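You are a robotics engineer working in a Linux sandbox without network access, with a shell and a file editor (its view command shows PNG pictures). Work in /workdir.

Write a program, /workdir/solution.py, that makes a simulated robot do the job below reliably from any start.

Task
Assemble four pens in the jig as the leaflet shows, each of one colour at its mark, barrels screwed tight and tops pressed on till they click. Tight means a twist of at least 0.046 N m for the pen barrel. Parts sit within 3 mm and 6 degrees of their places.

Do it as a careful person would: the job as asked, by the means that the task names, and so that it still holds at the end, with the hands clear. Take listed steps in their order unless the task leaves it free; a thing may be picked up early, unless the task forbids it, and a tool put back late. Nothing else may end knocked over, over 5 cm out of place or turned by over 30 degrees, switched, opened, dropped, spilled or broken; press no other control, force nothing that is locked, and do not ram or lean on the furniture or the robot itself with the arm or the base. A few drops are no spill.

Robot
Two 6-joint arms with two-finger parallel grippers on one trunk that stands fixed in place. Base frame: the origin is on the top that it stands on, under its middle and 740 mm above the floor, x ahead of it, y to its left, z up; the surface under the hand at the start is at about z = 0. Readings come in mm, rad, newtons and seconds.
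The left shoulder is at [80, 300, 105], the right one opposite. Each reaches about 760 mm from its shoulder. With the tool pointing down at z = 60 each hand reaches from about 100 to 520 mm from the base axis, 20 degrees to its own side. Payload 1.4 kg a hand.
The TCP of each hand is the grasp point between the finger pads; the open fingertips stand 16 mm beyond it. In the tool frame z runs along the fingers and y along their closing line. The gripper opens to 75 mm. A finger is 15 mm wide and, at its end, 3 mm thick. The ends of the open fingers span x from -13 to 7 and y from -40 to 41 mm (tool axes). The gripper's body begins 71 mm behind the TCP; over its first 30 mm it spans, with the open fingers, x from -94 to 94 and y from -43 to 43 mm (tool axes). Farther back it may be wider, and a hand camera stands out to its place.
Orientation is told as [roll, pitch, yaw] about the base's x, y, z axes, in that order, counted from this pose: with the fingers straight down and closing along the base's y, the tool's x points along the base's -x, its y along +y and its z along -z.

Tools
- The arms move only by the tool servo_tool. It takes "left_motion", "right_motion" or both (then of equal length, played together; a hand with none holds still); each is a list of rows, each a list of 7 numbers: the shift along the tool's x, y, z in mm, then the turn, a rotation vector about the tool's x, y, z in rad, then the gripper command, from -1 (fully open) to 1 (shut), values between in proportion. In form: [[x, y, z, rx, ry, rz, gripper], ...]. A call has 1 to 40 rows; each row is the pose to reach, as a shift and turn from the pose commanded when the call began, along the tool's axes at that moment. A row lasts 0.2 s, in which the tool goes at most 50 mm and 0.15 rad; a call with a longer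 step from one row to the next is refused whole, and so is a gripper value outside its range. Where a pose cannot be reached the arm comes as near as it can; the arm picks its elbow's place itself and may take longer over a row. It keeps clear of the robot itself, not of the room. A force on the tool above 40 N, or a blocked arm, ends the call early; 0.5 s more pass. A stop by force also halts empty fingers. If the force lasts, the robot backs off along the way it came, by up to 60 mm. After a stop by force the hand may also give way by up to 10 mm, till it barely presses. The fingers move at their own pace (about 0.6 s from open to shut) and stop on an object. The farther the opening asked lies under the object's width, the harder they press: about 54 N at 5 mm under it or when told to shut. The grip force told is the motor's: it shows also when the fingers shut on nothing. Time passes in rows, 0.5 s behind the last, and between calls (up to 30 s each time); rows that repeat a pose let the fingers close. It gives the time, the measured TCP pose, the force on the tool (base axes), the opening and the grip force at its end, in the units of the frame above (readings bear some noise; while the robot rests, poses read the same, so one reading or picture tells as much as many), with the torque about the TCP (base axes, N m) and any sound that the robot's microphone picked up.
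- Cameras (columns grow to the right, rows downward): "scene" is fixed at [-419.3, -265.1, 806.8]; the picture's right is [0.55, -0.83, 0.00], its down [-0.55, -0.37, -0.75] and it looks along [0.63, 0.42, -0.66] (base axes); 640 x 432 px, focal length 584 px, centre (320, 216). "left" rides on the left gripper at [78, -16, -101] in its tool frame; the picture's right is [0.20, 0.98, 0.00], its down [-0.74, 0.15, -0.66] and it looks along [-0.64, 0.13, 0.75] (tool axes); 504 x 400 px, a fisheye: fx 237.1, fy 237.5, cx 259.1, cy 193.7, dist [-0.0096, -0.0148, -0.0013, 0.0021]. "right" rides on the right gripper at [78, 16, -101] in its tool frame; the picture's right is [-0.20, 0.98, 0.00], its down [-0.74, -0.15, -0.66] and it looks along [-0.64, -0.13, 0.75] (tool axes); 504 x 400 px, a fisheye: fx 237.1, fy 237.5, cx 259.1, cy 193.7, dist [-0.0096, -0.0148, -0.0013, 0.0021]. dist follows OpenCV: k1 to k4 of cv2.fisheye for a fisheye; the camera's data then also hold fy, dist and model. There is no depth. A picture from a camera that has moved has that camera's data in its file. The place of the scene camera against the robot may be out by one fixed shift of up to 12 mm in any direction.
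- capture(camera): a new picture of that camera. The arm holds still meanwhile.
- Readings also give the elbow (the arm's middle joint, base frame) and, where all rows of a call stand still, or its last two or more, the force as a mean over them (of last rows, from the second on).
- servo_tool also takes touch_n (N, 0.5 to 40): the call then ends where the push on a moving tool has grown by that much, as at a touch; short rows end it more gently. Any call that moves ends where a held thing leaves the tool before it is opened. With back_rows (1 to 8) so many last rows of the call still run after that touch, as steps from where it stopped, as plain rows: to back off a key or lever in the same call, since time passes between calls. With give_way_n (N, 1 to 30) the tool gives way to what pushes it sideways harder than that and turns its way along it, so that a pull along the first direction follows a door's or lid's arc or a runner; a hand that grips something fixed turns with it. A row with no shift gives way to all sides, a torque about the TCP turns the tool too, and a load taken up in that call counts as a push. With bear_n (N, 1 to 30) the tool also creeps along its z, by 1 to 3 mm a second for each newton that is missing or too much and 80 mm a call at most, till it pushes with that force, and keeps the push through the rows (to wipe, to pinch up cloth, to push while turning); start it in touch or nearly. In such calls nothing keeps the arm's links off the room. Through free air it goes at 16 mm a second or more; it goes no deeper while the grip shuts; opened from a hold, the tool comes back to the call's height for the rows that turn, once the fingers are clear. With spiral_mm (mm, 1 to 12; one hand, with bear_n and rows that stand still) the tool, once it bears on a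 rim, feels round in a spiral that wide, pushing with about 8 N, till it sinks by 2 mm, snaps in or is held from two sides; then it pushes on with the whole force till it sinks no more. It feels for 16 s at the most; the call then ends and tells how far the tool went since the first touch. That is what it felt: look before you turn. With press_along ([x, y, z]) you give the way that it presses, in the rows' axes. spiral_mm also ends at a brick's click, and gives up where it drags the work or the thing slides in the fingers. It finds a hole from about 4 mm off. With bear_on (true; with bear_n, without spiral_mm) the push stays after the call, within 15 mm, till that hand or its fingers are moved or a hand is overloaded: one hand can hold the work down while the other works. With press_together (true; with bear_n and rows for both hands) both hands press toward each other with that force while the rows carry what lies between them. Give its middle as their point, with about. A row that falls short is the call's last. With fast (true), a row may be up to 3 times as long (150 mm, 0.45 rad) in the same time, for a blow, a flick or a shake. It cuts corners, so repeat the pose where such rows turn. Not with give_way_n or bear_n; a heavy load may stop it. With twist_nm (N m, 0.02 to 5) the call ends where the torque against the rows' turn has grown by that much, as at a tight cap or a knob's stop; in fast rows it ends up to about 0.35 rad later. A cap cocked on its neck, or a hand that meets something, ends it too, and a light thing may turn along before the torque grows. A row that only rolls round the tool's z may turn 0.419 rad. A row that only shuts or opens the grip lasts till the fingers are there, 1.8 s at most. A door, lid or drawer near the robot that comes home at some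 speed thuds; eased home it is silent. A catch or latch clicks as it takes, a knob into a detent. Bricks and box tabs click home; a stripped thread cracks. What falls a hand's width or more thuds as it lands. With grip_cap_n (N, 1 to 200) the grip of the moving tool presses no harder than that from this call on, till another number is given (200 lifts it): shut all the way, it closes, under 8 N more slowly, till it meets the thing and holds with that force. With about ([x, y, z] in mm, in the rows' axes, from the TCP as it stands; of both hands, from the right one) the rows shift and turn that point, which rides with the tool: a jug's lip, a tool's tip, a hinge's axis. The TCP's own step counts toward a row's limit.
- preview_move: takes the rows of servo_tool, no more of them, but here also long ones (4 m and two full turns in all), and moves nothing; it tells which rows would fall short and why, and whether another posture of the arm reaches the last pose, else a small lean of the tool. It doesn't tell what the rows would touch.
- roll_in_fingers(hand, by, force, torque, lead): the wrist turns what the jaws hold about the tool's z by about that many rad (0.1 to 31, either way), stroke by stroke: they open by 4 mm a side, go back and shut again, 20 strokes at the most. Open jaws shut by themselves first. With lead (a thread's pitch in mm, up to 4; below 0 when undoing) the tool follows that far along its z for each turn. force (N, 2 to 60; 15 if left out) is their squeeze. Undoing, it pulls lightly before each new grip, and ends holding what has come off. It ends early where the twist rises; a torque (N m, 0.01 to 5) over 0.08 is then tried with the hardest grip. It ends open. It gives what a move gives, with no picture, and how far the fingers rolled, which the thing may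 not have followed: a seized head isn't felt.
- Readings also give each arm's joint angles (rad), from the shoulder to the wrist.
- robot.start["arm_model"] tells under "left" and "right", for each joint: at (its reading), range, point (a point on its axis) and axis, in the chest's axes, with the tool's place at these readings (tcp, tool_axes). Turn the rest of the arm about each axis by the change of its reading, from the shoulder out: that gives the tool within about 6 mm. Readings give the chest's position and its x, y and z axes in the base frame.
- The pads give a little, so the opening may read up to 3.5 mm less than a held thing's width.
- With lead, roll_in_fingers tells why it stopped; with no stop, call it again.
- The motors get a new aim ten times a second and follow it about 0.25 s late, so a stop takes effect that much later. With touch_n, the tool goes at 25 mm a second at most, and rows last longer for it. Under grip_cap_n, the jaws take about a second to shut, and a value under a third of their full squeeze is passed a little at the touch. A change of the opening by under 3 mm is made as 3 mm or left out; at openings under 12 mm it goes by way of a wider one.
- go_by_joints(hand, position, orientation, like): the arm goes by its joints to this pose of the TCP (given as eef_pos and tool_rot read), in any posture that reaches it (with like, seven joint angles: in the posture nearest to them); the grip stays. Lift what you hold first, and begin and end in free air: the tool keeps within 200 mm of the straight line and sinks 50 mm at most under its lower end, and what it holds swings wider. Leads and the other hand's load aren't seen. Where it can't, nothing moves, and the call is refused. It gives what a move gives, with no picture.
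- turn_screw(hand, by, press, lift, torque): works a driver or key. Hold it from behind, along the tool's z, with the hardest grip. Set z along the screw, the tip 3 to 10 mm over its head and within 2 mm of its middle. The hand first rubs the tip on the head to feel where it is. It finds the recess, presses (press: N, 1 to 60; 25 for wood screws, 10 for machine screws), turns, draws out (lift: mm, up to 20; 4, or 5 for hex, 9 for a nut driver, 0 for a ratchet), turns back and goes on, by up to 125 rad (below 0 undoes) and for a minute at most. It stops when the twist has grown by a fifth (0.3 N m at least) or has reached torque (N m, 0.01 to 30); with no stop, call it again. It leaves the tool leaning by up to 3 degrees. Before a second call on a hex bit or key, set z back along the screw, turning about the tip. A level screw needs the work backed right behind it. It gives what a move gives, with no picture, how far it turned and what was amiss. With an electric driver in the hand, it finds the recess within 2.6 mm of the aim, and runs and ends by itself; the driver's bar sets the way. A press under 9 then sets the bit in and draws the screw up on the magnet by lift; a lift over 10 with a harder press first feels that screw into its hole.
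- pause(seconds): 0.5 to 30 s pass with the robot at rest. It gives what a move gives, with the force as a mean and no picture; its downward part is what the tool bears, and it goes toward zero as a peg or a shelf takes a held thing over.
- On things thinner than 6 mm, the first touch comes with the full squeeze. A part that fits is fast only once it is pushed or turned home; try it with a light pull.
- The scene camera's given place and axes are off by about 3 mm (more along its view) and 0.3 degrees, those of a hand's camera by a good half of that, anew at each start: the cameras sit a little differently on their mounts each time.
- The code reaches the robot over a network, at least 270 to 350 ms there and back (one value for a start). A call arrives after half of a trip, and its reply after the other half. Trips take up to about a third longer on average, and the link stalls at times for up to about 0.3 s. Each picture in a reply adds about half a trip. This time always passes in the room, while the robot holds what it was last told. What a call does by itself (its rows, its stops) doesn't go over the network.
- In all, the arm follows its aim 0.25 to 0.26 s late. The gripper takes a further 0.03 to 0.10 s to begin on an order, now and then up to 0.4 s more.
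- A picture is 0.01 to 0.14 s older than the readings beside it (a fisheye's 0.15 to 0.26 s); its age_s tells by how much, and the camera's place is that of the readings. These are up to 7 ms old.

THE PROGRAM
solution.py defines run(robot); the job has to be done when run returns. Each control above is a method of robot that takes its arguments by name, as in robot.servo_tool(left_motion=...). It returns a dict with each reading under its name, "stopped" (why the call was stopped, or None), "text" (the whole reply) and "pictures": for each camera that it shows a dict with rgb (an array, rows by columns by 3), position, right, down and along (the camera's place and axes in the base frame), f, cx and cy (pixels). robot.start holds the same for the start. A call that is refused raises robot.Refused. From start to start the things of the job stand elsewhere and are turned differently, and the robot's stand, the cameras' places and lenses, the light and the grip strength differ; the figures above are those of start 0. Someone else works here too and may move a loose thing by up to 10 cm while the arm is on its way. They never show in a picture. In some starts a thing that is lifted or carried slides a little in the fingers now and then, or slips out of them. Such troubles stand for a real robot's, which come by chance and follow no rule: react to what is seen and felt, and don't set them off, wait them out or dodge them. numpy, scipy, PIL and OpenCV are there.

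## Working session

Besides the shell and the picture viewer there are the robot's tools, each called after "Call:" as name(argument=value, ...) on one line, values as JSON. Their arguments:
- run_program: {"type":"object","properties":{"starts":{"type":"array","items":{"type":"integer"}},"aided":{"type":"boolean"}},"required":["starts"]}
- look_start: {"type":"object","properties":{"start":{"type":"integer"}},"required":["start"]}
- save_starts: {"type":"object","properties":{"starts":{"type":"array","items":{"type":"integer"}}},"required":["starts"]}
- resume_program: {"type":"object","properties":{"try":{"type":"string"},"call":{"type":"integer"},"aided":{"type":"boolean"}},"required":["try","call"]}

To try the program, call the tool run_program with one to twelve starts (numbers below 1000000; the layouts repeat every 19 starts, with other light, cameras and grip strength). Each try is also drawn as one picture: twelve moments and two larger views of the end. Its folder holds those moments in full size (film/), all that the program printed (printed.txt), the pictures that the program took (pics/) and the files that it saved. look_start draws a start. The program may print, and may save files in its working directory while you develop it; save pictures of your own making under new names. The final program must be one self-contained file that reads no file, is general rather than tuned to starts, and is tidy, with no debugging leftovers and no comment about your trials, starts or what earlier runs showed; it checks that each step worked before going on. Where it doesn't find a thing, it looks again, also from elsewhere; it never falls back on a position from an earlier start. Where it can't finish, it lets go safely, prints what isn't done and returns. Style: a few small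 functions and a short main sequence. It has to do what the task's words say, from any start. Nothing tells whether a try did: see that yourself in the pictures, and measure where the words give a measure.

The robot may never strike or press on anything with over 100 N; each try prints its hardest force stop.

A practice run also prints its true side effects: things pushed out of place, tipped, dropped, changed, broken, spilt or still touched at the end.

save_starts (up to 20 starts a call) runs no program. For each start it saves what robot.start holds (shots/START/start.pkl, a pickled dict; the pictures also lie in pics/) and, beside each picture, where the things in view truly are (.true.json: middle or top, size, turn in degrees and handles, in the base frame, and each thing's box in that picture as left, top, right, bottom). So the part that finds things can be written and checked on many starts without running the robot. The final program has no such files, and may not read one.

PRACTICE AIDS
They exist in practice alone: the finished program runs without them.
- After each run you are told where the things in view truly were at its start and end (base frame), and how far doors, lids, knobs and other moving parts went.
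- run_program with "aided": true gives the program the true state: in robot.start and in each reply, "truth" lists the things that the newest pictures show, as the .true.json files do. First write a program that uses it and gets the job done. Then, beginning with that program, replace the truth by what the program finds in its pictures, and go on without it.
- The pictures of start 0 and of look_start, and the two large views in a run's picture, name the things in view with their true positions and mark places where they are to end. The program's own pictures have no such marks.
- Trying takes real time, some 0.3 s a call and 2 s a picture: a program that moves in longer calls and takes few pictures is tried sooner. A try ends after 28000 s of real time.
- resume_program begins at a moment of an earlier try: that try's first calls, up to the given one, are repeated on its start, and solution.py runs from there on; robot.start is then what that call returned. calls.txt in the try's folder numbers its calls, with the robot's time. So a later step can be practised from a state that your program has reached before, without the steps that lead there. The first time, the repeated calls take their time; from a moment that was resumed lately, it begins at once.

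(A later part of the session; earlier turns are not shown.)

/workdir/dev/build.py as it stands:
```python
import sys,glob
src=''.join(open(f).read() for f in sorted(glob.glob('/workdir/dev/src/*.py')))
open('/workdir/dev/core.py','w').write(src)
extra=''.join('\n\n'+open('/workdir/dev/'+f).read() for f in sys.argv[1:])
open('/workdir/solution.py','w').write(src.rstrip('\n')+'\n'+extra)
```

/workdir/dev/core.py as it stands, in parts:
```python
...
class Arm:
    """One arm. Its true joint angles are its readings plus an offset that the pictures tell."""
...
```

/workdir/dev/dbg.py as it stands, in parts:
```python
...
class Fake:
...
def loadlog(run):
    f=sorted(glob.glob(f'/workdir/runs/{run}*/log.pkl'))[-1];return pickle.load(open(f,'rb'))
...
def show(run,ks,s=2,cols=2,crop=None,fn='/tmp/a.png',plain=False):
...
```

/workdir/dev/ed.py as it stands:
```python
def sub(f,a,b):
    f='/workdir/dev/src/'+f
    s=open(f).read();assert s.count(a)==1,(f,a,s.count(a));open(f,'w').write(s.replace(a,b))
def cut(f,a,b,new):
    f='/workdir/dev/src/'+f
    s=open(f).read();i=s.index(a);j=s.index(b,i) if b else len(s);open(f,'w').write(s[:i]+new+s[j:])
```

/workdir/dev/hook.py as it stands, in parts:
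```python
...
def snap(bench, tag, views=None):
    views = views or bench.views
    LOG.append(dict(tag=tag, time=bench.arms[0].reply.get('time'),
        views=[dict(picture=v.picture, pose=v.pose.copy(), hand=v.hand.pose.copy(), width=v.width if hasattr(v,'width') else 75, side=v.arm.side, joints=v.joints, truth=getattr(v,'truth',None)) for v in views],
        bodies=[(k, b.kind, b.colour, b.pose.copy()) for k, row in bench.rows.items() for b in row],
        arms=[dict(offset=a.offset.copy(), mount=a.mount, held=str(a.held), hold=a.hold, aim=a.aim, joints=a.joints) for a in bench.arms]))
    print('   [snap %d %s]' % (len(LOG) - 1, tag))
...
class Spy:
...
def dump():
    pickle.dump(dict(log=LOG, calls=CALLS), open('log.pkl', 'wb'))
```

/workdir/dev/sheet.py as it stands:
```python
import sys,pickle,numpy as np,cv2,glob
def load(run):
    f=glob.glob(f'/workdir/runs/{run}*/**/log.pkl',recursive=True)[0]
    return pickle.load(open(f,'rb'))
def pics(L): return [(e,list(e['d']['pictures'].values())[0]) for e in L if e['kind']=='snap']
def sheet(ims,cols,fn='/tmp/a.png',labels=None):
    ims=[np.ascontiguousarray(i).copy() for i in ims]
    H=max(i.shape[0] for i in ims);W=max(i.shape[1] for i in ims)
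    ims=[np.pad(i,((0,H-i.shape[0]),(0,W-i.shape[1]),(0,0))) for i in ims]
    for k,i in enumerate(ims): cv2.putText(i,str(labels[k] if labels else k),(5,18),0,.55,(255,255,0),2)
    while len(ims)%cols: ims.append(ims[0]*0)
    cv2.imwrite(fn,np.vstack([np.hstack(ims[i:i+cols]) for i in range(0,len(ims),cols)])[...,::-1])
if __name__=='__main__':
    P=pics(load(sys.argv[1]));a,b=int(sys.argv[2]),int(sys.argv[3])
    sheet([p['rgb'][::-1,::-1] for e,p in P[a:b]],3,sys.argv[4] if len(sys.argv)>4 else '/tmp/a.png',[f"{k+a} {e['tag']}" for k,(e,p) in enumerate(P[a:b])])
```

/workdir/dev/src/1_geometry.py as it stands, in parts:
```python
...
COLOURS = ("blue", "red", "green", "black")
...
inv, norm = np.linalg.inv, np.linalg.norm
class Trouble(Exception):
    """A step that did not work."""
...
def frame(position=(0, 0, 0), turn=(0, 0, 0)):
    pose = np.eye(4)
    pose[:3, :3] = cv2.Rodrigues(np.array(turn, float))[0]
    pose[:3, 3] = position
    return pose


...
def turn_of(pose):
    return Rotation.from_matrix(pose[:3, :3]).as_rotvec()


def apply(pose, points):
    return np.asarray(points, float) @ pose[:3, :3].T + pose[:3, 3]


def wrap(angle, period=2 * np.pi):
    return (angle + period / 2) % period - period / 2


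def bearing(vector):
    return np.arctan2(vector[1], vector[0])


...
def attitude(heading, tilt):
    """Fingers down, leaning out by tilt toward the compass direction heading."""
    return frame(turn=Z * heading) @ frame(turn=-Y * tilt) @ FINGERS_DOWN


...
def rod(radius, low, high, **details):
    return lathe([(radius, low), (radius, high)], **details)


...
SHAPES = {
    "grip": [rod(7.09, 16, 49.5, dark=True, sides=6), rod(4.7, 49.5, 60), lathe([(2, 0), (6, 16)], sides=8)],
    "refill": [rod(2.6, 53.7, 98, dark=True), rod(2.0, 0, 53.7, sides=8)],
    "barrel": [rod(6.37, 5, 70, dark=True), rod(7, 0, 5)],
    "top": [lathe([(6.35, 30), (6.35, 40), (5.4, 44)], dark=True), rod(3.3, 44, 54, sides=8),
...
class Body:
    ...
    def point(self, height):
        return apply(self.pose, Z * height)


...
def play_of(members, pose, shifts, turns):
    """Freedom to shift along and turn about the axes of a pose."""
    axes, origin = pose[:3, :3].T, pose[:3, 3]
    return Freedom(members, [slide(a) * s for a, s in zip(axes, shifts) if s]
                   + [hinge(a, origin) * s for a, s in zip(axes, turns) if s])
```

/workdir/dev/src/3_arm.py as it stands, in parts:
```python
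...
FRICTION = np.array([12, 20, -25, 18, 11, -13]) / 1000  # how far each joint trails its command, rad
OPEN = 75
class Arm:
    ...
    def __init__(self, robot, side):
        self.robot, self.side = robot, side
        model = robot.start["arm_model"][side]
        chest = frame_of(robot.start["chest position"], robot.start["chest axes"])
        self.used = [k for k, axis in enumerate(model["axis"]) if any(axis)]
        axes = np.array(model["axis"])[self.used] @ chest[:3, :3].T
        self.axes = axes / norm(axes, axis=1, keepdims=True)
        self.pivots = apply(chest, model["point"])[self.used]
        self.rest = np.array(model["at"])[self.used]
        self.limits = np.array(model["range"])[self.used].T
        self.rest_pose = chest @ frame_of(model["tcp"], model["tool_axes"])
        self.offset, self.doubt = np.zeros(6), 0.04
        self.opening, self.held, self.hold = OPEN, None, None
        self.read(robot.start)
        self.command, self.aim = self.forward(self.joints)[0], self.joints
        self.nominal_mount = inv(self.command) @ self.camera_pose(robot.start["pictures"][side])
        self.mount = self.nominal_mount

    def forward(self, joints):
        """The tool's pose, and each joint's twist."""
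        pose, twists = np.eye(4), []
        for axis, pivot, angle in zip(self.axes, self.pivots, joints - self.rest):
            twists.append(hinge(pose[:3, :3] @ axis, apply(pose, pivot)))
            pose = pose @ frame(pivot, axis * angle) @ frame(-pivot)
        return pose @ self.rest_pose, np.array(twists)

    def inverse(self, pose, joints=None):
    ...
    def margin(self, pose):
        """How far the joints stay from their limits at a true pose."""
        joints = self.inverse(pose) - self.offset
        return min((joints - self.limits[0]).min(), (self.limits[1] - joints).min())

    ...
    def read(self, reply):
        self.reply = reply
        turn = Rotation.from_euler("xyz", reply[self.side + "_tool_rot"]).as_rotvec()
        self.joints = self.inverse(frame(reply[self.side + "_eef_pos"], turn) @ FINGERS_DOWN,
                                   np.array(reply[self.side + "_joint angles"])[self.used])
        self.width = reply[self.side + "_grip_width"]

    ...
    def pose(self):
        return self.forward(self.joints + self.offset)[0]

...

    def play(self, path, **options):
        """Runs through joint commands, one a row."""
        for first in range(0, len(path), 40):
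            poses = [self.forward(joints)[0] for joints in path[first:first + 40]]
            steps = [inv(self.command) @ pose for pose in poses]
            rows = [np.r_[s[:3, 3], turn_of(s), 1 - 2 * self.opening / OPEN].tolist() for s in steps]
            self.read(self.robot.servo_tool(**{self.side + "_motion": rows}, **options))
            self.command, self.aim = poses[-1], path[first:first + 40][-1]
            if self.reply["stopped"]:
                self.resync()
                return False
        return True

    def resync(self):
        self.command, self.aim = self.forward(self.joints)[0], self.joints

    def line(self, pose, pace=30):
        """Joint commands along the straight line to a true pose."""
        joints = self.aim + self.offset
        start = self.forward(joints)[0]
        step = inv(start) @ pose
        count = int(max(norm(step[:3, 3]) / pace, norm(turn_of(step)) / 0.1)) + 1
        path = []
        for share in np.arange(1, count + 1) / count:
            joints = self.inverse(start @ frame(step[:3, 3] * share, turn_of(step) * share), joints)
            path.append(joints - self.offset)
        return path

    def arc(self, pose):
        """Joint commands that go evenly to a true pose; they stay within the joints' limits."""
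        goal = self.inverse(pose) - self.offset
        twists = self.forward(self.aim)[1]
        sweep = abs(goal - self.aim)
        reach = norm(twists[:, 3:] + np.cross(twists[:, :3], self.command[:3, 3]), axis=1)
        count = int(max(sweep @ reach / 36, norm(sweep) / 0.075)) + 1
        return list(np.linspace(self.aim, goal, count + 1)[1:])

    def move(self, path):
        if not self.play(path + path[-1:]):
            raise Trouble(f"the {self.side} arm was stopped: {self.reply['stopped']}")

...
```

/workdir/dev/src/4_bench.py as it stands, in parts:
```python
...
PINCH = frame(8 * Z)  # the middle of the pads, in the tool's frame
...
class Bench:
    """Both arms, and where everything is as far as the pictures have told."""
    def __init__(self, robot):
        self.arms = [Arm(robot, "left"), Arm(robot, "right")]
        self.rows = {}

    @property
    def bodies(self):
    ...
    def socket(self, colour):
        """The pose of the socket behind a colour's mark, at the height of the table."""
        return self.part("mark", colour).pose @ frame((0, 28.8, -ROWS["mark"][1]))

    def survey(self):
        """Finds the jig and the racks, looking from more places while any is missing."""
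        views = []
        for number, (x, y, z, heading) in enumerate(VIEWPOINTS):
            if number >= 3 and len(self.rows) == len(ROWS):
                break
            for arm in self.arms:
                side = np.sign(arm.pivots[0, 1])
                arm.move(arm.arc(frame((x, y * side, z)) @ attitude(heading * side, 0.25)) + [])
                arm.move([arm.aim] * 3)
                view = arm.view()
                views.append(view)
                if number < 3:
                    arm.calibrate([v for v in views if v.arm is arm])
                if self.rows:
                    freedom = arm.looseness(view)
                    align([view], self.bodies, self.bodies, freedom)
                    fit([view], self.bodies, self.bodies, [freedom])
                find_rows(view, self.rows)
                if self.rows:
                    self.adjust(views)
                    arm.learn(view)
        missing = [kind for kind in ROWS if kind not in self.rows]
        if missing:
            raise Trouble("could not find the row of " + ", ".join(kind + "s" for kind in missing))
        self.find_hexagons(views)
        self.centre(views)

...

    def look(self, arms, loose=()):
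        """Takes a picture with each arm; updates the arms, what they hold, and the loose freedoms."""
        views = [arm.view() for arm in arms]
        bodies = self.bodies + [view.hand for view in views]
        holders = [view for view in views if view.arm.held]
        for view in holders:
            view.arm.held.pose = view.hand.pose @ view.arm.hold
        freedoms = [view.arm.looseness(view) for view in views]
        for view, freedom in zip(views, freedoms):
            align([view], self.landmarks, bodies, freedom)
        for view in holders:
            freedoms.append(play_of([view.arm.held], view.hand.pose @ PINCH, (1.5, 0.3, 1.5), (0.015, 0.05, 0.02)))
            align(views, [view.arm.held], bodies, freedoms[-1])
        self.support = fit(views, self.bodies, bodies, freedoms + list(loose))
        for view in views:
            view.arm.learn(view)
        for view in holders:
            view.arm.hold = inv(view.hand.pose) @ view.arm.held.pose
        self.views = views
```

```bash
cd /workdir/dev; python3 - <<'E'
from ed import *
sub('1_geometry.py','rod(7.09, 16, 49.5, dark=True, sides=6), rod(4.7, 49.5, 60)','rod(7.09, 16, 50, dark=True, sides=6), rod(4.7, 50, 60)')
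sub('1_geometry.py','rod(6.37, 5, 70','rod(6.33, 5, 70')
cut('3_arm.py','    def play(',None,'''    def play(self, path, **options):
        """Runs through joint commands, one a row. False if the robot cut them short."""
        for first in range(0, len(path), 40):
            poses = [self.forward(joints)[0] for joints in path[first:first + 40]]
            steps = [inv(self.command) @ pose for pose in poses]
            rows = [np.r_[s[:3, 3], turn_of(s), 1 - 2 * self.opening / OPEN].tolist() for s in steps]
            self.read(self.robot.servo_tool(**{self.side + "_motion": rows}, **options))
            self.command, self.aim = poses[-1], path[first:first + 40][-1]
            if self.reply["stopped"] or "out of reach" in self.reply["text"]:
                self.resync()
                return False
        return True

    def resync(self):
        """After a move that the robot steered itself, the command is taken to be where the arm is."""
        self.command, self.aim, self.settled = self.forward(self.joints)[0], self.joints, 0

    def line(self, pose, pace=25):
        """Joint commands along the straight line to a true pose."""
        joints = self.aim + self.offset
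        start = self.forward(joints)[0]
        step = inv(start) @ pose
        count = int(max(norm(step[:3, 3]) / pace, norm(turn_of(step)) / 0.08)) + 1
        path = []
        for share in np.arange(1, count + 1) / count:
            joints = self.inverse(start @ frame(step[:3, 3] * share, turn_of(step) * share), joints)
            path.append(joints - self.offset)
        return path

    def arc(self, pose):
        """Joint commands that go evenly to a true pose; they stay within the joints' limits."""
        goal = self.inverse(pose) - self.offset
        twists = self.forward(self.aim)[1]
        sweep = abs(goal - self.aim)
        reach = norm(twists[:, 3:] + np.cross(twists[:, :3], self.command[:3, 3]), axis=1)
        count = int(max(sweep @ reach / 36, norm(sweep) / 0.07)) + 1
        return list(np.linspace(self.aim, goal, count + 1)[1:])

    def lead(self, path):
        """A path's commands, each ahead by as much as the moving joints trail."""
        steps = np.diff([self.aim] + path, axis=0)
        pace = abs(steps).max(1, keepdims=True) + 1e-4
        return list(path + 0.75 * abs(FRICTION) * np.clip(steps / pace * 10, -1, 1))

    def follow(self, commands, **options):
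        if not self.play(commands, **options):
            raise Trouble(f"the {self.side} arm did not get through: {self.reply['stopped'] or 'out of reach'}")

    def move(self, path):
        commands = self.lead(path)
        self.follow(commands + commands[-1:] * 2 + path[-1:])

    def settle(self, path, swings=12):
        """Follows a path and ends in a dying shake, which works the joints' friction off."""
        sizes = np.linspace(1.3, 0.6, swings) * (-1) ** np.arange(swings)
        self.follow(self.lead(path) + [path[-1] + FRICTION * size for size in np.repeat(sizes, 2)] + path[-1:])
        self.settled += 1
        self.command = self.forward(self.aim + (self.joints - self.aim) / min(self.settled, 4))[0]

    def grip(self, opening, force=200):
        self.opening = opening
        self.play([self.aim] * 12, grip_cap_n=force)

    def heading(self, pose):
        """The compass direction from the arm's base to a pose."""
        return bearing(pose[:3, 3] - self.pivots[0])

    def raised(self, pose, height):
        """The tool over a pose at some height, leaning out as far as it must to get there."""
        axis = frame(turn=Z * self.heading(pose))[:3, 1]
        for lean in np.arange(0, 0.9, 0.04):
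            above = frame(turn=-axis * lean) @ pose
            above[:3, 3] = *pose[:2, 3], max(height, pose[2, 3])
            if self.margin(above) > 0.06:
                return above
        raise Trouble(f"the {self.side} arm cannot reach over {pose[:2, 3].round()}")

    def travel(self, pose, height):
        """Up to a height, over, and down to a pose."""
        self.move(self.line(self.raised(self.forward(self.aim + self.offset)[0], height)))
        self.move(self.arc(self.raised(pose, height)))
        return self.line(pose)


''')
sub('3_arm.py','''        self.command, self.aim = self.forward(self.joints)[0], self.joints
        self.nominal''','''        self.resync()
        self.nominal''')
sub('4_bench.py','''                arm.move(arm.arc(frame((x, y * side, z)) @ attitude(heading * side, 0.25)) + [])
                arm.move([arm.aim] * 3)
''','''                arm.move(arm.arc(frame((x, y * side, z)) @ attitude(heading * side, 0.25)))
''')
sub('4_bench.py','''        self.rows = {}
''','''        self.rows = {}
        self.pens = {colour: [] for colour in COLOURS}
''')
sub('4_bench.py','''    def look(self''','''    def wobbles(self):
        """The pens have some play in their sockets, and so has the last part of each."""
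        for colour, pen in self.pens.items():
            if pen:
                yield play_of(pen, self.socket(colour) @ frame(27 * Z), (0.2, 0.2, 0.3), (0.015, 0.015, 0))
            if len(pen) > 1:
                yield play_of(pen[-1:], pen[-1].pose, (0.1, 0.1, 0.5), (0.01, 0.01, 0))

    def look(self''')
sub('4_bench.py','freedoms + list(loose))','[*freedoms, *self.wobbles(), *loose])')
sub('4_bench.py','(1.5, 0.3, 1.5), (0.015, 0.05, 0.02)','(1, 0.3, 1), (0.015, 0.04, 0.02)')
E
cat > e2.py <<'E'
def truth(b, name, near):
    T = [t for v in b.views for t in (v.truth or []) if name in t['name']]
    if T:
        t = min(T, key=lambda t: norm(np.array(t['centre'][:2]) - near[:2] + SHIFT[0]))
        return t['centre'], t['yaw'], t['tilt'], t['foot_top_z']
SHIFT = [np.zeros(2)]
SPEC = {  # pinch height, yaw step, foot (leading end), squeeze, pick heading, rack clearance, travel height
    'grip': dict(pinch=42, step=np.pi / 3, nose=0, force=25, heading=-0.6, lift=32, height=130),
    'refill': dict(pinch=86, step=0.01, nose=0, force=20, heading=-0.5, lift=32, height=200),
    'barrel': dict(pinch=59, step=0.01, nose=0, force=25, heading=0.7, lift=34, height=195),
    'top': dict(pinch=40, step=2 * np.pi, nose=22, force=50, heading=1.22, lift=38, height=200)}
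def turned(pose, hold, heading, step):
    now = bearing(-(pose @ inv(hold))[:3, 0])
    return pose @ frame(turn=Z * step * np.round(wrap(heading - now) / step))
def upright(point, like): return frame(point, Z * bearing(like[:3, 0]))
def mouth(b, kind, colour):
    s = b.socket(colour); pen = b.pens[colour]
    return upright({'grip': lambda: apply(s, 34 * Z), 'refill': lambda: pen[0].point(60), 'barrel': lambda: pen[1].point(98), 'top': lambda: pen[2].point(70)}[kind](), s @ frame(turn=Z * np.pi / 2))
def watch(b, eye, m):
    side = np.sign(eye.pivots[0, 1])
    eye.move(eye.travel(frame((m[0, 3] + 20, m[1, 3] + side * 215, max(140, m[2, 3] + 50))) @ attitude(-side * 0.55, 0.3), 170))
def pick(b, arm, part):
    sp = SPEC[part.kind]; m = mouth(b, part.kind, part.colour)
    for tilt in np.arange(0.1, 0.8, 0.04):
        hold = PINCH @ inv(attitude(0, tilt)) @ frame(-Z * sp['pinch'])
        if part.kind == 'top': hold = hold @ frame(turn=-Z * sp['heading'])
        src = turned(upright(part.point(0), part.pose), hold, sp['heading'], sp['step'])
        dst = turned(m, hold, arm.heading(m), sp['step'])
        if min(arm.margin(frame(Z * up) @ p @ inv(hold)) for p, up in ((src, sp['lift']), (dst, 12))) > 0.08: break
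    def grasp(): return upright(part.point(sp['pinch']) - Z * sp['pinch'], src) @ inv(hold)
    print('PICK', part, 'tilt', np.degrees(tilt).round(), 'heading', np.degrees(bearing(-grasp()[:3, 0])).round())
    arm.opening = 40
    arm.move(arm.travel(frame(Z * 35) @ grasp(), 170))
    b.look([arm]); snap(b, 'hover ' + part.kind); print('  ', (grasp() - arm.pose)[:3, 3], 1000 * arm.offset)
    for k in range(4):
        arm.settle(arm.line(grasp(), 12))
        b.look([arm], [play_of([part], part.pose, (0.5, 0.5, 0), (0.01, 0.01, 0))]); snap(b, 'at ' + part.kind)
        e = (inv(arm.pose) @ grasp())[:3, 3]; print('  ', e, 1000 * arm.offset, b.support[part].round())
        if (abs(e) < (1.5, 1.0, 1.5)).all(): break
    hold = inv(arm.pose) @ part.pose
    arm.grip(0, sp['force']); print('   width', arm.width, arm.reply[arm.side + '_gripper_force'])
    hold[1, 3] -= (hold @ frame(Z * sp['pinch']))[1, 3]
    arm.held, arm.hold = part, hold
    arm.move(arm.line(frame(Z * sp['lift']) @ arm.forward(arm.aim + arm.offset)[0], 5))
def aim(b, arm, eye, part, above, tol):
    sp = SPEC[part.kind]
    def goal():
        m = mouth(b, part.kind, part.colour)
        m = turned(m, arm.hold, arm.heading(m), sp['step'])
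        return m @ frame(Z * (above - sp['nose']))
    def miss(): return apply(arm.pose @ arm.hold, Z * sp['nose']) - apply(goal(), Z * sp['nose'])
    for k in range(5):
        for j in range(4):
            arm.settle(arm.line(goal() @ inv(arm.hold), 8)); print('      read', miss())
            if norm(miss()[:2]) < tol: break
        b.look([arm, eye]); snap(b, 'aim ' + part.kind)
        print('   miss', miss(), 'lean', part.pose[:2, 2], 'hold', apply(inv(PINCH) @ arm.hold, Z * sp['pinch']), b.support[part].round(), mouth(b, part.kind, part.colour)[:3, 3])
        if norm(miss()[:2]) < tol * 1.3: break
    return goal()
def push(arm, pose, pace, shake=0., hold=6):
    path = arm.line(pose @ inv(arm.hold), pace); cmds = arm.lead(path); cmds += cmds[-1:] * hold
    arm.follow([q + FRICTION * shake * (-1) ** (k // 2) for k, q in enumerate(cmds)] + path[-1:])
    print('   push', (arm.pose @ arm.hold)[:3, 3], 'to', pose[:3, 3], 'F', arm.reply[arm.side + '_wrist_force'], 'dq', 1000 * (arm.joints - arm.aim), arm.width)
def place(b, arm, eye, part):
    sp = SPEC[part.kind]; kind = part.kind; pen = b.pens[part.colour]
    m = mouth(b, kind, part.colour); m = turned(m, arm.hold, arm.heading(m), sp['step'])
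    arm.move(arm.travel(m @ frame(Z * 12) @ inv(arm.hold), sp['height']))
    b.look([arm, eye]); snap(b, 'over ' + kind)
    print('   hold', apply(inv(PINCH) @ arm.hold, Z * sp['pinch']), arm.hold[:3, 2], b.support[part].round())
    g = aim(b, arm, eye, part, 5, {'grip': 1, 'refill': .8, 'barrel': .8, 'top': .6}[kind])
    s = b.socket(part.colour)
    def at(p, z): return upright(np.r_[p[:2], z], g)
    if kind == 'grip':
        push(arm, at(s[:3, 3], 20), 2, 0, 2); push(arm, at(s[:3, 3], 1), 2, 0.6)
    if kind == 'refill':
        push(arm, at(pen[0].point(60), 50), 2, 0, 2); push(arm, at(pen[0].point(20), 20), 3, 0, 2); push(arm, at(pen[0].point(0), 1), 2, 0.5)
    if kind == 'barrel':
        push(arm, at(pen[1].point(98), 90), 2, 0, 2); push(arm, at(pen[0].point(60), 69), 3, 0, 2); push(arm, at(pen[0].point(60), 53), 1, 0.6, 12)
    if kind == 'top':
        z = pen[2].point(70)[2] - 30
        push(arm, at(pen[2].point(70), z + 6), 1, 0, 2); push(arm, at(pen[2].point(70), z), 1, 0.6)
        b.look([arm, eye]); snap(b, 'set ' + kind); print('   ', part.point(0), truth(b, kind, part.point(0)))
        push(arm, at(pen[2].point(70), z - 10), 1, 0.); push(arm, at(pen[2].point(70), z - 20), 1, 0.)
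        b.look([arm, eye]); snap(b, 'pressed ' + kind); print('   ', part.point(0), truth(b, kind, part.point(0)))
        arm.move([arm.joints])
    b.look([arm, eye]); snap(b, 'in ' + kind); print('   ', part.point(0), part.pose[:2, 2], truth(b, kind, part.point(0)))
    arm.grip(36); arm.held = None; pen.append(part)
    arm.move(arm.line(frame(Z * 25) @ arm.forward(arm.aim + arm.offset)[0], 8))
    b.look([arm, eye], [play_of([part], part.pose, (1, 1, 3), (.02, .02, 0))]); snap(b, 'left ' + kind); print('   ', part.point(0), part.pose[:2, 2], s[:3, 3], truth(b, kind, part.point(0)))
def screw(b, colour):
    part = b.pens[colour][2]
    arm, eye = sorted(b.arms, key=lambda a: norm((part.point(0) - a.pivots[0])[:2]))
    watch(b, eye, mouth(b, 'top', colour))
    def grasp(): return frame(part.point(59)) @ attitude(arm.heading(part.pose), 0) @ inv(PINCH)
    arm.opening = 36
    arm.move(arm.travel(arm.raised(grasp(), grasp()[2, 3] + 30), 170))
    b.look([arm, eye]); snap(b, 'hover screw')
    for k in range(4):
        arm.settle(arm.line(grasp(), 12))
        b.look([arm, eye]); snap(b, 'at screw')
        e = (inv(arm.pose) @ grasp())[:3, 3]; print('  ', e, 1000 * arm.offset, b.support[part].round())
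        if (abs(e) < (1., 1.0, 1.5)).all(): break
    for k in range(5):
        d = arm.robot.roll_in_fingers(hand=arm.side, by=6.3, force=15, torque=0.07, lead=0.8)
        arm.read(d); arm.resync(); print([l for l in d['text'].split('\n') if not l.startswith(('left', 'right', 'chest'))], d[arm.side + '_ft_torque'], arm.width, arm.pose[:3, 3], {k: v for k, v in d.items() if not k.startswith(('left', 'right', 'chest', 'text', 'truth'))})
        b.look([arm, eye]); snap(b, 'screwed'); print('   ', part.point(0), part.pose[:2, 2], truth(b, 'barrel', part.point(0)))
        if 'twist' in d['text'] and k > 0: break
    arm.grip(36)
    arm.move(arm.line(arm.raised(arm.pose, arm.pose[2, 3] + 35), 8))
def run(robot):
    robot = Spy(robot)
    try:
        b = Bench(robot)
        for a in b.arms:
            a.move(a.line(frame((330, a.pose[1, 3], 180)) @ attitude(0, 0.3)))
        b.survey()
        L, R = b.arms
        for kind, arm, eye in (('grip', L, R), ('refill', L, R), ('barrel', R, L), ('top', R, L)):
            for colour in ('black', 'red'):
                part = b.part(kind, colour)
                watch(b, eye, mouth(b, kind, colour))
                pick(b, arm, part)
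                place(b, arm, eye, part)
                if kind == 'barrel': screw(b, colour)
    finally:
        dump()
E
python3 build.py hook.py e2.py
```

```text
(no output)
```

Call:
run_program(starts=[0], aided=true)

```text
start 0: the program crashed; ended at 239 s after 82 calls; force stops 0; side effects: none; picture: runs/007_start0/film.png
truly, at the start (base frame, mm): pen grip middle [305.0, 205.0, 33.0], turned -90.0 degrees; ink refill middle [254.0, 264.0, 52.0], turned -90.0 degrees; pen grip middle [205.0, 205.0, 33.0], turned -80.0 degrees; ink refill middle [354.0, 264.0, 52.0], turned -90.0 degrees; pen grip middle [355.0, 205.0, 33.0], turned -70.0 degrees; pen grip middle [255.0, 205.0, 33.0], turned -60.0 degrees; ink refill middle [304.0, 264.0, 52.0], turned -90.0 degrees; pen barrel middle [355.0, -160.0, 38.0], turned -90.0 degrees; pen top middle [205.0, -232.0, 42.0], turned -90.0 degrees; pen barrel middle [255.0, -160.0, 38.0], turned -90.0 degrees; pen top middle [305.0, -232.0, 42.0], turned -90.0 degrees; pen barrel middle [305.0, -160.0, 38.0], turned -90.0 degrees; pen top middle [255.0, -232.0, 42.0], turned -90.0 degrees; pen barrel middle [205.0, -160.0, 38.0], turned -90.0 degrees; pen top middle [355.0, -232.0, 42.0], turned -90.0 degrees; large thumb nut middle [280.0, 430.0, 16.0], turned 90.0 degrees
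truly, at the end (base frame, mm): pen grip middle [305.0, 205.0, 33.0], turned -90.0 degrees; ink refill middle [254.0, 264.0, 52.0], turned -90.0 degrees; pen grip middle [205.0, 205.0, 33.0], turned -80.0 degrees; ink refill middle [354.0, 264.0, 52.0], turned -90.0 degrees; pen grip middle [355.0, 205.0, 33.0], turned -70.0 degrees; ink refill middle [204.0, 264.0, 52.0], turned -90.0 degrees; pen grip middle [230.0, -64.0, 34.0], turned -91.0 degrees; ink refill middle [304.0, 264.0, 52.0], turned -90.0 degrees; pen barrel middle [355.0, -160.0, 38.0], turned -90.0 degrees; pen top middle [205.0, -232.0, 42.0], turned -90.0 degrees; pen barrel middle [255.0, -160.0, 38.0], turned -90.0 degrees; pen top middle [305.0, -232.0, 42.0], turned -90.0 degrees; pen barrel middle [305.0, -160.0, 38.0], turned -90.0 degrees; pen top middle [255.0, -232.0, 42.0], turned -90.0 degrees; pen barrel middle [205.0, -160.0, 38.0], turned -90.0 degrees; pen top middle [355.0, -232.0, 42.0], turned -90.0 degrees
1.35]
   [snap 6 aim grip]
   miss [-1.12  1.1   1.45] lean [-0. -0.] hold [-0.97  0.03 -0.45] 32.0 [240.72 -66.14  34.  ]
      read [-0.18  1.13 -1.63]
      read [ 1.46 -1.75  2.34]
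      read [0.99 0.37 0.13]
      read [ 0.73  1.83 -1.93]
   [snap 7 aim grip]
   miss [-0.14  2.47 -1.74] lean [ 0.   -0.01] hold [-0.97  0.02 -0.65] 31.0 [240.72 -66.14  34.  ]
      read [-0.   -0.17 -1.59]
   [snap 8 aim grip]
   miss [-1.61  0.63 -1.4 ] lean [ 0.   -0.01] hold [-0.97  0.03 -0.4 ] 27.0 [240.72 -66.14  34.  ]
      read [-0.03  0.64 -2.6 ]
   [snap 9 aim grip]
   miss [-1.56  1.31 -2.47] lean [ 0.   -0.01] hold [-1.04  0.03 -0.45] 31.0 [240.72 -66.14  34.  ]
   push [241.22 -66.51  14.8 ] to [240.72 -66.14  20.  ] F [-1.7, 2.3, -3.2] dq [  0.89   5.31  12.21 -16.08   3.02   0.13] 12.2
   push [241.72 -66.82   3.87] to [240.72 -66.14   1.  ] F [0.4, -0.8, 1.7] dq [-0.58 -9.02  2.5  -3.14  1.58 -0.37] 12.2
   [snap 10 in grip]
    [241.52 -66.7    4.37] [-0.02  0.01] ([230.0, -64.0, 34.0], -91.0, 1, [4.0, 64.0])
   [snap 11 left grip]
    [241.27 -66.24   6.16] [-0.01  0.02] [240.72 -66.14   0.  ] ([230.0, -64.0, 34.0], -91.0, 1, [4.0, 64.0])
   TEXT 82 ['right hand out of reach, approached as far as the arm can: row 2 (row 2: the arm would meet the other arm; short by 5.0 mm and 0.0 rad)']
Traceback (most recent call last):
  File "solution.py", line 882, in run
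    watch(b, eye, mouth(b, kind, colour))
    ~~~~~^^^^^^^^^^^^^^^^^^^^^^^^^^^^^^^^
  File "solution.py", line 782, in watch
    eye.move(eye.travel(frame((m[0, 3] + 20, m[1, 3] + side * 215, max(140, m[2, 3] + 50))) @ attitude(-side * 0.55, 0.3), 170))
             ~~~~~~~~~~^^^^^^^^^^^^^^^^^^^^^^^^^^^^^^^^^^^^^^^^^^^^^^^^^^^^^^^^^^^^^^^^^^^^^^^^^^^^^^^^^^^^^^^^^^^^^^^^^^^^^^^^
  File "solution.py", line 531, in travel
    self.move(self.arc(self.raised(pose, height)))
    ~~~~~~~~~^^^^^^^^^^^^^^^^^^^^^^^^^^^^^^^^^^^^^
  File "solution.py", line 501, in move
    self.follow(commands + commands[-1:] * 2 + path[-1:])
    ~~~~~~~~~~~^^^^^^^^^^^^^^^^^^^^^^^^^^^^^^^^^^^^^^^^^^
  File "solution.py", line 497, in follow
    raise Trouble(f"the {self.side} arm did not get through: {self.reply['stopped'] or 'out of reach'}")
<run_path>.Trouble: the right arm did not get through: out of reach
```

```bash
cd /workdir/runs; grep -v '\[snap' $(ls -d 0*|tail -1)/printed.txt | tail -n +8| cut -c1-330
```

```text
left [ 14.78  -0.01 -10.91 -43.47  19.22   1.81]
right [ -9.05   7.69 -11.49 -19.08  25.33  34.89]
left [ 14.13  -8.56  -9.68 -40.27   9.48  -2.41]
right [ -5.33   4.92  -7.3  -23.37  19.86  36.4 ]
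left [ 29.98 -17.7   14.4  -11.43  43.69  35.46]
right [ -5.97   9.71 -14.11 -14.9   23.25  33.69]
left [ 12.81  -0.97 -11.71 -41.75  14.5   -2.36]
right [-10.83   6.94  -7.72 -21.98  24.28  28.82]
left [ 15.63  -9.19  -9.97 -40.38  18.63   1.41]
right [-14.62  12.83 -13.17 -20.     1.57  31.54]
left [ 16.9    3.53 -12.96 -39.68  19.47   3.03]
right [ -8.24   2.44  -4.31 -19.8   29.41  30.  ]
left [ 21.78 -11.76  -7.38 -44.21  17.92   4.98]
right [-16.17   7.84  -4.9  -26.87   5.69  34.94]
mount [-0.35 -0.94  0.2 ]
mount [ 4.89  2.17 -2.97]
PICK black grip tilt 6.0 heading -33.0
   [  2.7    0.26 -30.84] [ 15.23  -3.01  -7.94 -46.73  16.09   0.54]
   [-2.12  0.84 -0.93] [ 15.39  -4.35  -6.64 -47.27  16.45   0.35] 30.0
   [-1.03 -0.25  0.54] [ 15.95  -3.56  -6.74 -47.79  17.57   1.01] 31.0
   width 12.4 20.2
   hold [-1.03  0.02 -0.16] [-0.1  0.  -1. ] 31.0
      read [ 0.3   0.99 -0.41]
      read [ 0.16  1.49 -2.03]
      read [ 0.53 -0.01 -1.38]
   miss [ 0.64  1.24 -0.74] lean [-0.01 -0.  ] hold [-0.97  0.03 -0.62] 31.0 [240.72 -66.14  34.  ]
      read [-0.11  0.2   1.35]
   miss [-1.12  1.1   1.45] lean [-0. -0.] hold [-0.97  0.03 -0.45] 32.0 [240.72 -66.14  34.  ]
      read [-0.18  1.13 -1.63]
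      read [ 1.46 -1.75  2.34]
      read [0.99 0.37 0.13]
      read [ 0.73  1.83 -1.93]
   miss [-0.14  2.47 -1.74] lean [ 0.   -0.01] hold [-0.97  0.02 -0.65] 31.0 [240.72 -66.14  34.  ]
      read [-0.   -0.17 -1.59]
   miss [-1.61  0.63 -1.4 ] lean [ 0.   -0.01] hold [-0.97  0.03 -0.4 ] 27.0 [240.72 -66.14  34.  ]
      read [-0.03  0.64 -2.6 ]
   miss [-1.56  1.31 -2.47] lean [ 0.   -0.01] hold [-1.04  0.03 -0.45] 31.0 [240.72 -66.14  34.  ]
   push [241.22 -66.51  14.8 ] to [240.72 -66.14  20.  ] F [-1.7, 2.3, -3.2] dq [  0.89   5.31  12.21 -16.08   3.02   0.13] 12.2
   push [241.72 -66.82   3.87] to [240.72 -66.14   1.  ] F [0.4, -0.8, 1.7] dq [-0.58 -9.02  2.5  -3.14  1.58 -0.37] 12.2
    [241.52 -66.7    4.37] [-0.02  0.01] ([230.0, -64.0, 34.0], -91.0, 1, [4.0, 64.0])
    [241.27 -66.24   6.16] [-0.01  0.02] [240.72 -66.14   0.  ] ([230.0, -64.0, 34.0], -91.0, 1, [4.0, 64.0])
   TEXT 82 ['right hand out of reach, approached as far as the arm can: row 2 (row 2: the arm would meet the other arm; short by 5.0 mm and 0.0 rad)']
Traceback (most recent call last):
  File "solution.py", line 882, in run
    watch(b, eye, mouth(b, kind, colour))
    ~~~~~^^^^^^^^^^^^^^^^^^^^^^^^^^^^^^^^
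  File "solution.py", line 782, in watch
    eye.move(eye.travel(frame((m[0, 3] + 20, m[1, 3] + side * 215, max(140, m[2, 3] + 50))) @ attitude(-side * 0.55, 0.3), 170))
             ~~~~~~~~~~^^^^^^^^^^^^^^^^^^^^^^^^^^^^^^^^^^^^^^^^^^^^^^^^^^^^^^^^^^^^^^^^^^^^^^^^^^^^^^^^^^^^^^^^^^^^^^^^^^^^^^^^
  File "solution.py", line 531, in travel
    self.move(self.arc(self.raised(pose, height)))
    ~~~~~~~~~^^^^^^^^^^^^^^^^^^^^^^^^^^^^^^^^^^^^^
  File "solution.py", line 501, in move
    self.follow(commands + commands[-1:] * 2 + path[-1:])
    ~~~~~~~~~~~^^^^^^^^^^^^^^^^^^^^^^^^^^^^^^^^^^^^^^^^^^
  File "solution.py", line 497, in follow
    raise Trouble(f"the {self.side} arm did not get through: {self.reply['stopped'] or 'out of reach'}")
<run_path>.Trouble: the right arm did not get through: out of reach
```

```bash
cd /workdir/dev; cat > t8.py <<'E'
from dbg import *
D=loadlog('007');L=D['log'];st=pickle.load(open('../shots/0/start.pkl','rb'))
A={h:Arm(Fake(st),h) for h in('left','right')};a=A['left']
for e in L[1:]:
    d=[d for n,kw,d in D['calls'] if n=='servo_tool' and d['time']==e['time']][0];a.read(d)
    v=e['views'][0]
    print(e['tag'],(1000*(v['joints']-a.joints)).round(1),(a.forward(v['joints'])[0]-a.forward(a.joints)[0])[:3,3],1000*e['arms'][0]['offset'],v['picture'].get('age_s'))
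L[0]['views']=[L[0]['views'][k] for k in (4,5,6,7)]
show(L,[0],s=2,cols=2)
E
python3 t8.py; cat ../runs/007*/calls.txt | head -40
```

```text
hover grip [ 2.  -5.2  3.3 -0.4  0.6  1.5] [-0.83 -0.04  0.3 ] [ 15.23  -3.01  -7.94 -46.73  16.09   0.54] 0.253
at grip [ 1.2 -4.   3.7 -0.6  2.1  0.5] [-0.7   0.42 -0.02] [ 15.39  -4.35  -6.64 -47.27  16.45   0.35] 0.236
at grip [ 0.8 -3.5  1.7  1.   1.4  0.4] [-0.53  0.29  0.36] [ 15.95  -3.56  -6.74 -47.79  17.57   1.01] 0.242
over grip [ 2.5 -7.8 11.8 -5.5  2.6  3.6] [-1.21  0.79  0.11] [ 14.39   7.67  -5.62 -53.28  22.06  -0.99] 0.245
aim grip [ 2.  -7.8 11.9 -6.5  2.9  3.3] [-0.86  0.72  0.1 ] [ 13.27   7.9   -6.08 -52.82  24.57  -0.67] 0.251
aim grip [ 2.3 -8.9 13.4 -7.3  2.1  2.3] [-1.12  0.77  0.12] [ 12.73   7.74  -6.16 -52.34  23.86  -1.77] 0.235
aim grip [ 1.9 -6.9  9.4 -3.6  0.1  1.1] [-1.25  0.72  0.39] [ 12.6    9.1   -6.69 -53.11  25.38  -1.33] 0.248
aim grip [ 2.  -7.6 10.8 -4.2  2.1  3.3] [-1.15  0.95  0.31] [ 12.79   9.07  -7.03 -52.92  23.09  -2.01] 0.235
aim grip [ 2.2 -6.6 10.4 -4.9  1.8  1.8] [-1.09  0.72 -0.01] [ 14.11   9.45  -7.75 -51.51  23.58  -1.34] 0.246
in grip [ 3.4 -6.3 10.  -5.1  2.6  2.5] [-1.4   0.56 -0.04] [ 13.67   8.57  -8.27 -50.91  25.7   -2.39] 0.254
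left grip [ 1.7 -6.   9.1 -3.8  2.5  1.7] [-0.83  0.88  0.08] [ 16.09   7.9   -5.11 -53.74  26.83  -0.73] 0.253
1 2.1 s servo_tool
2 4.3 s servo_tool
3 7.3 s servo_tool
4 7.6 s capture
5 11.4 s servo_tool
6 11.7 s capture
7 15.4 s servo_tool
8 15.7 s capture
9 19.6 s servo_tool
10 19.9 s capture
11 25.3 s servo_tool
12 25.6 s capture
13 30.1 s servo_tool
14 30.4 s capture
15 35.5 s servo_tool
16 35.8 s capture
17 40.2 s servo_tool
18 40.5 s capture
19 45.4 s servo_tool
20 45.7 s capture
21 50.9 s servo_tool
22 51.2 s capture
23 58.2 s servo_tool
24 58.5 s capture
25 64.6 s servo_tool
26 64.8 s capture
27 73.1 s servo_tool
28 73.4 s capture
29 81.8 s servo_tool
30 82.1 s capture
31 91.3 s servo_tool
32 91.6 s capture
33 100.4 s servo_tool
34 100.7 s capture
35 108.4 s servo_tool
36 111.2 s servo_tool
37 113.0 s servo_tool
38 114.8 s servo_tool
39 118.8 s servo_tool
40 121.0 s servo_tool
```

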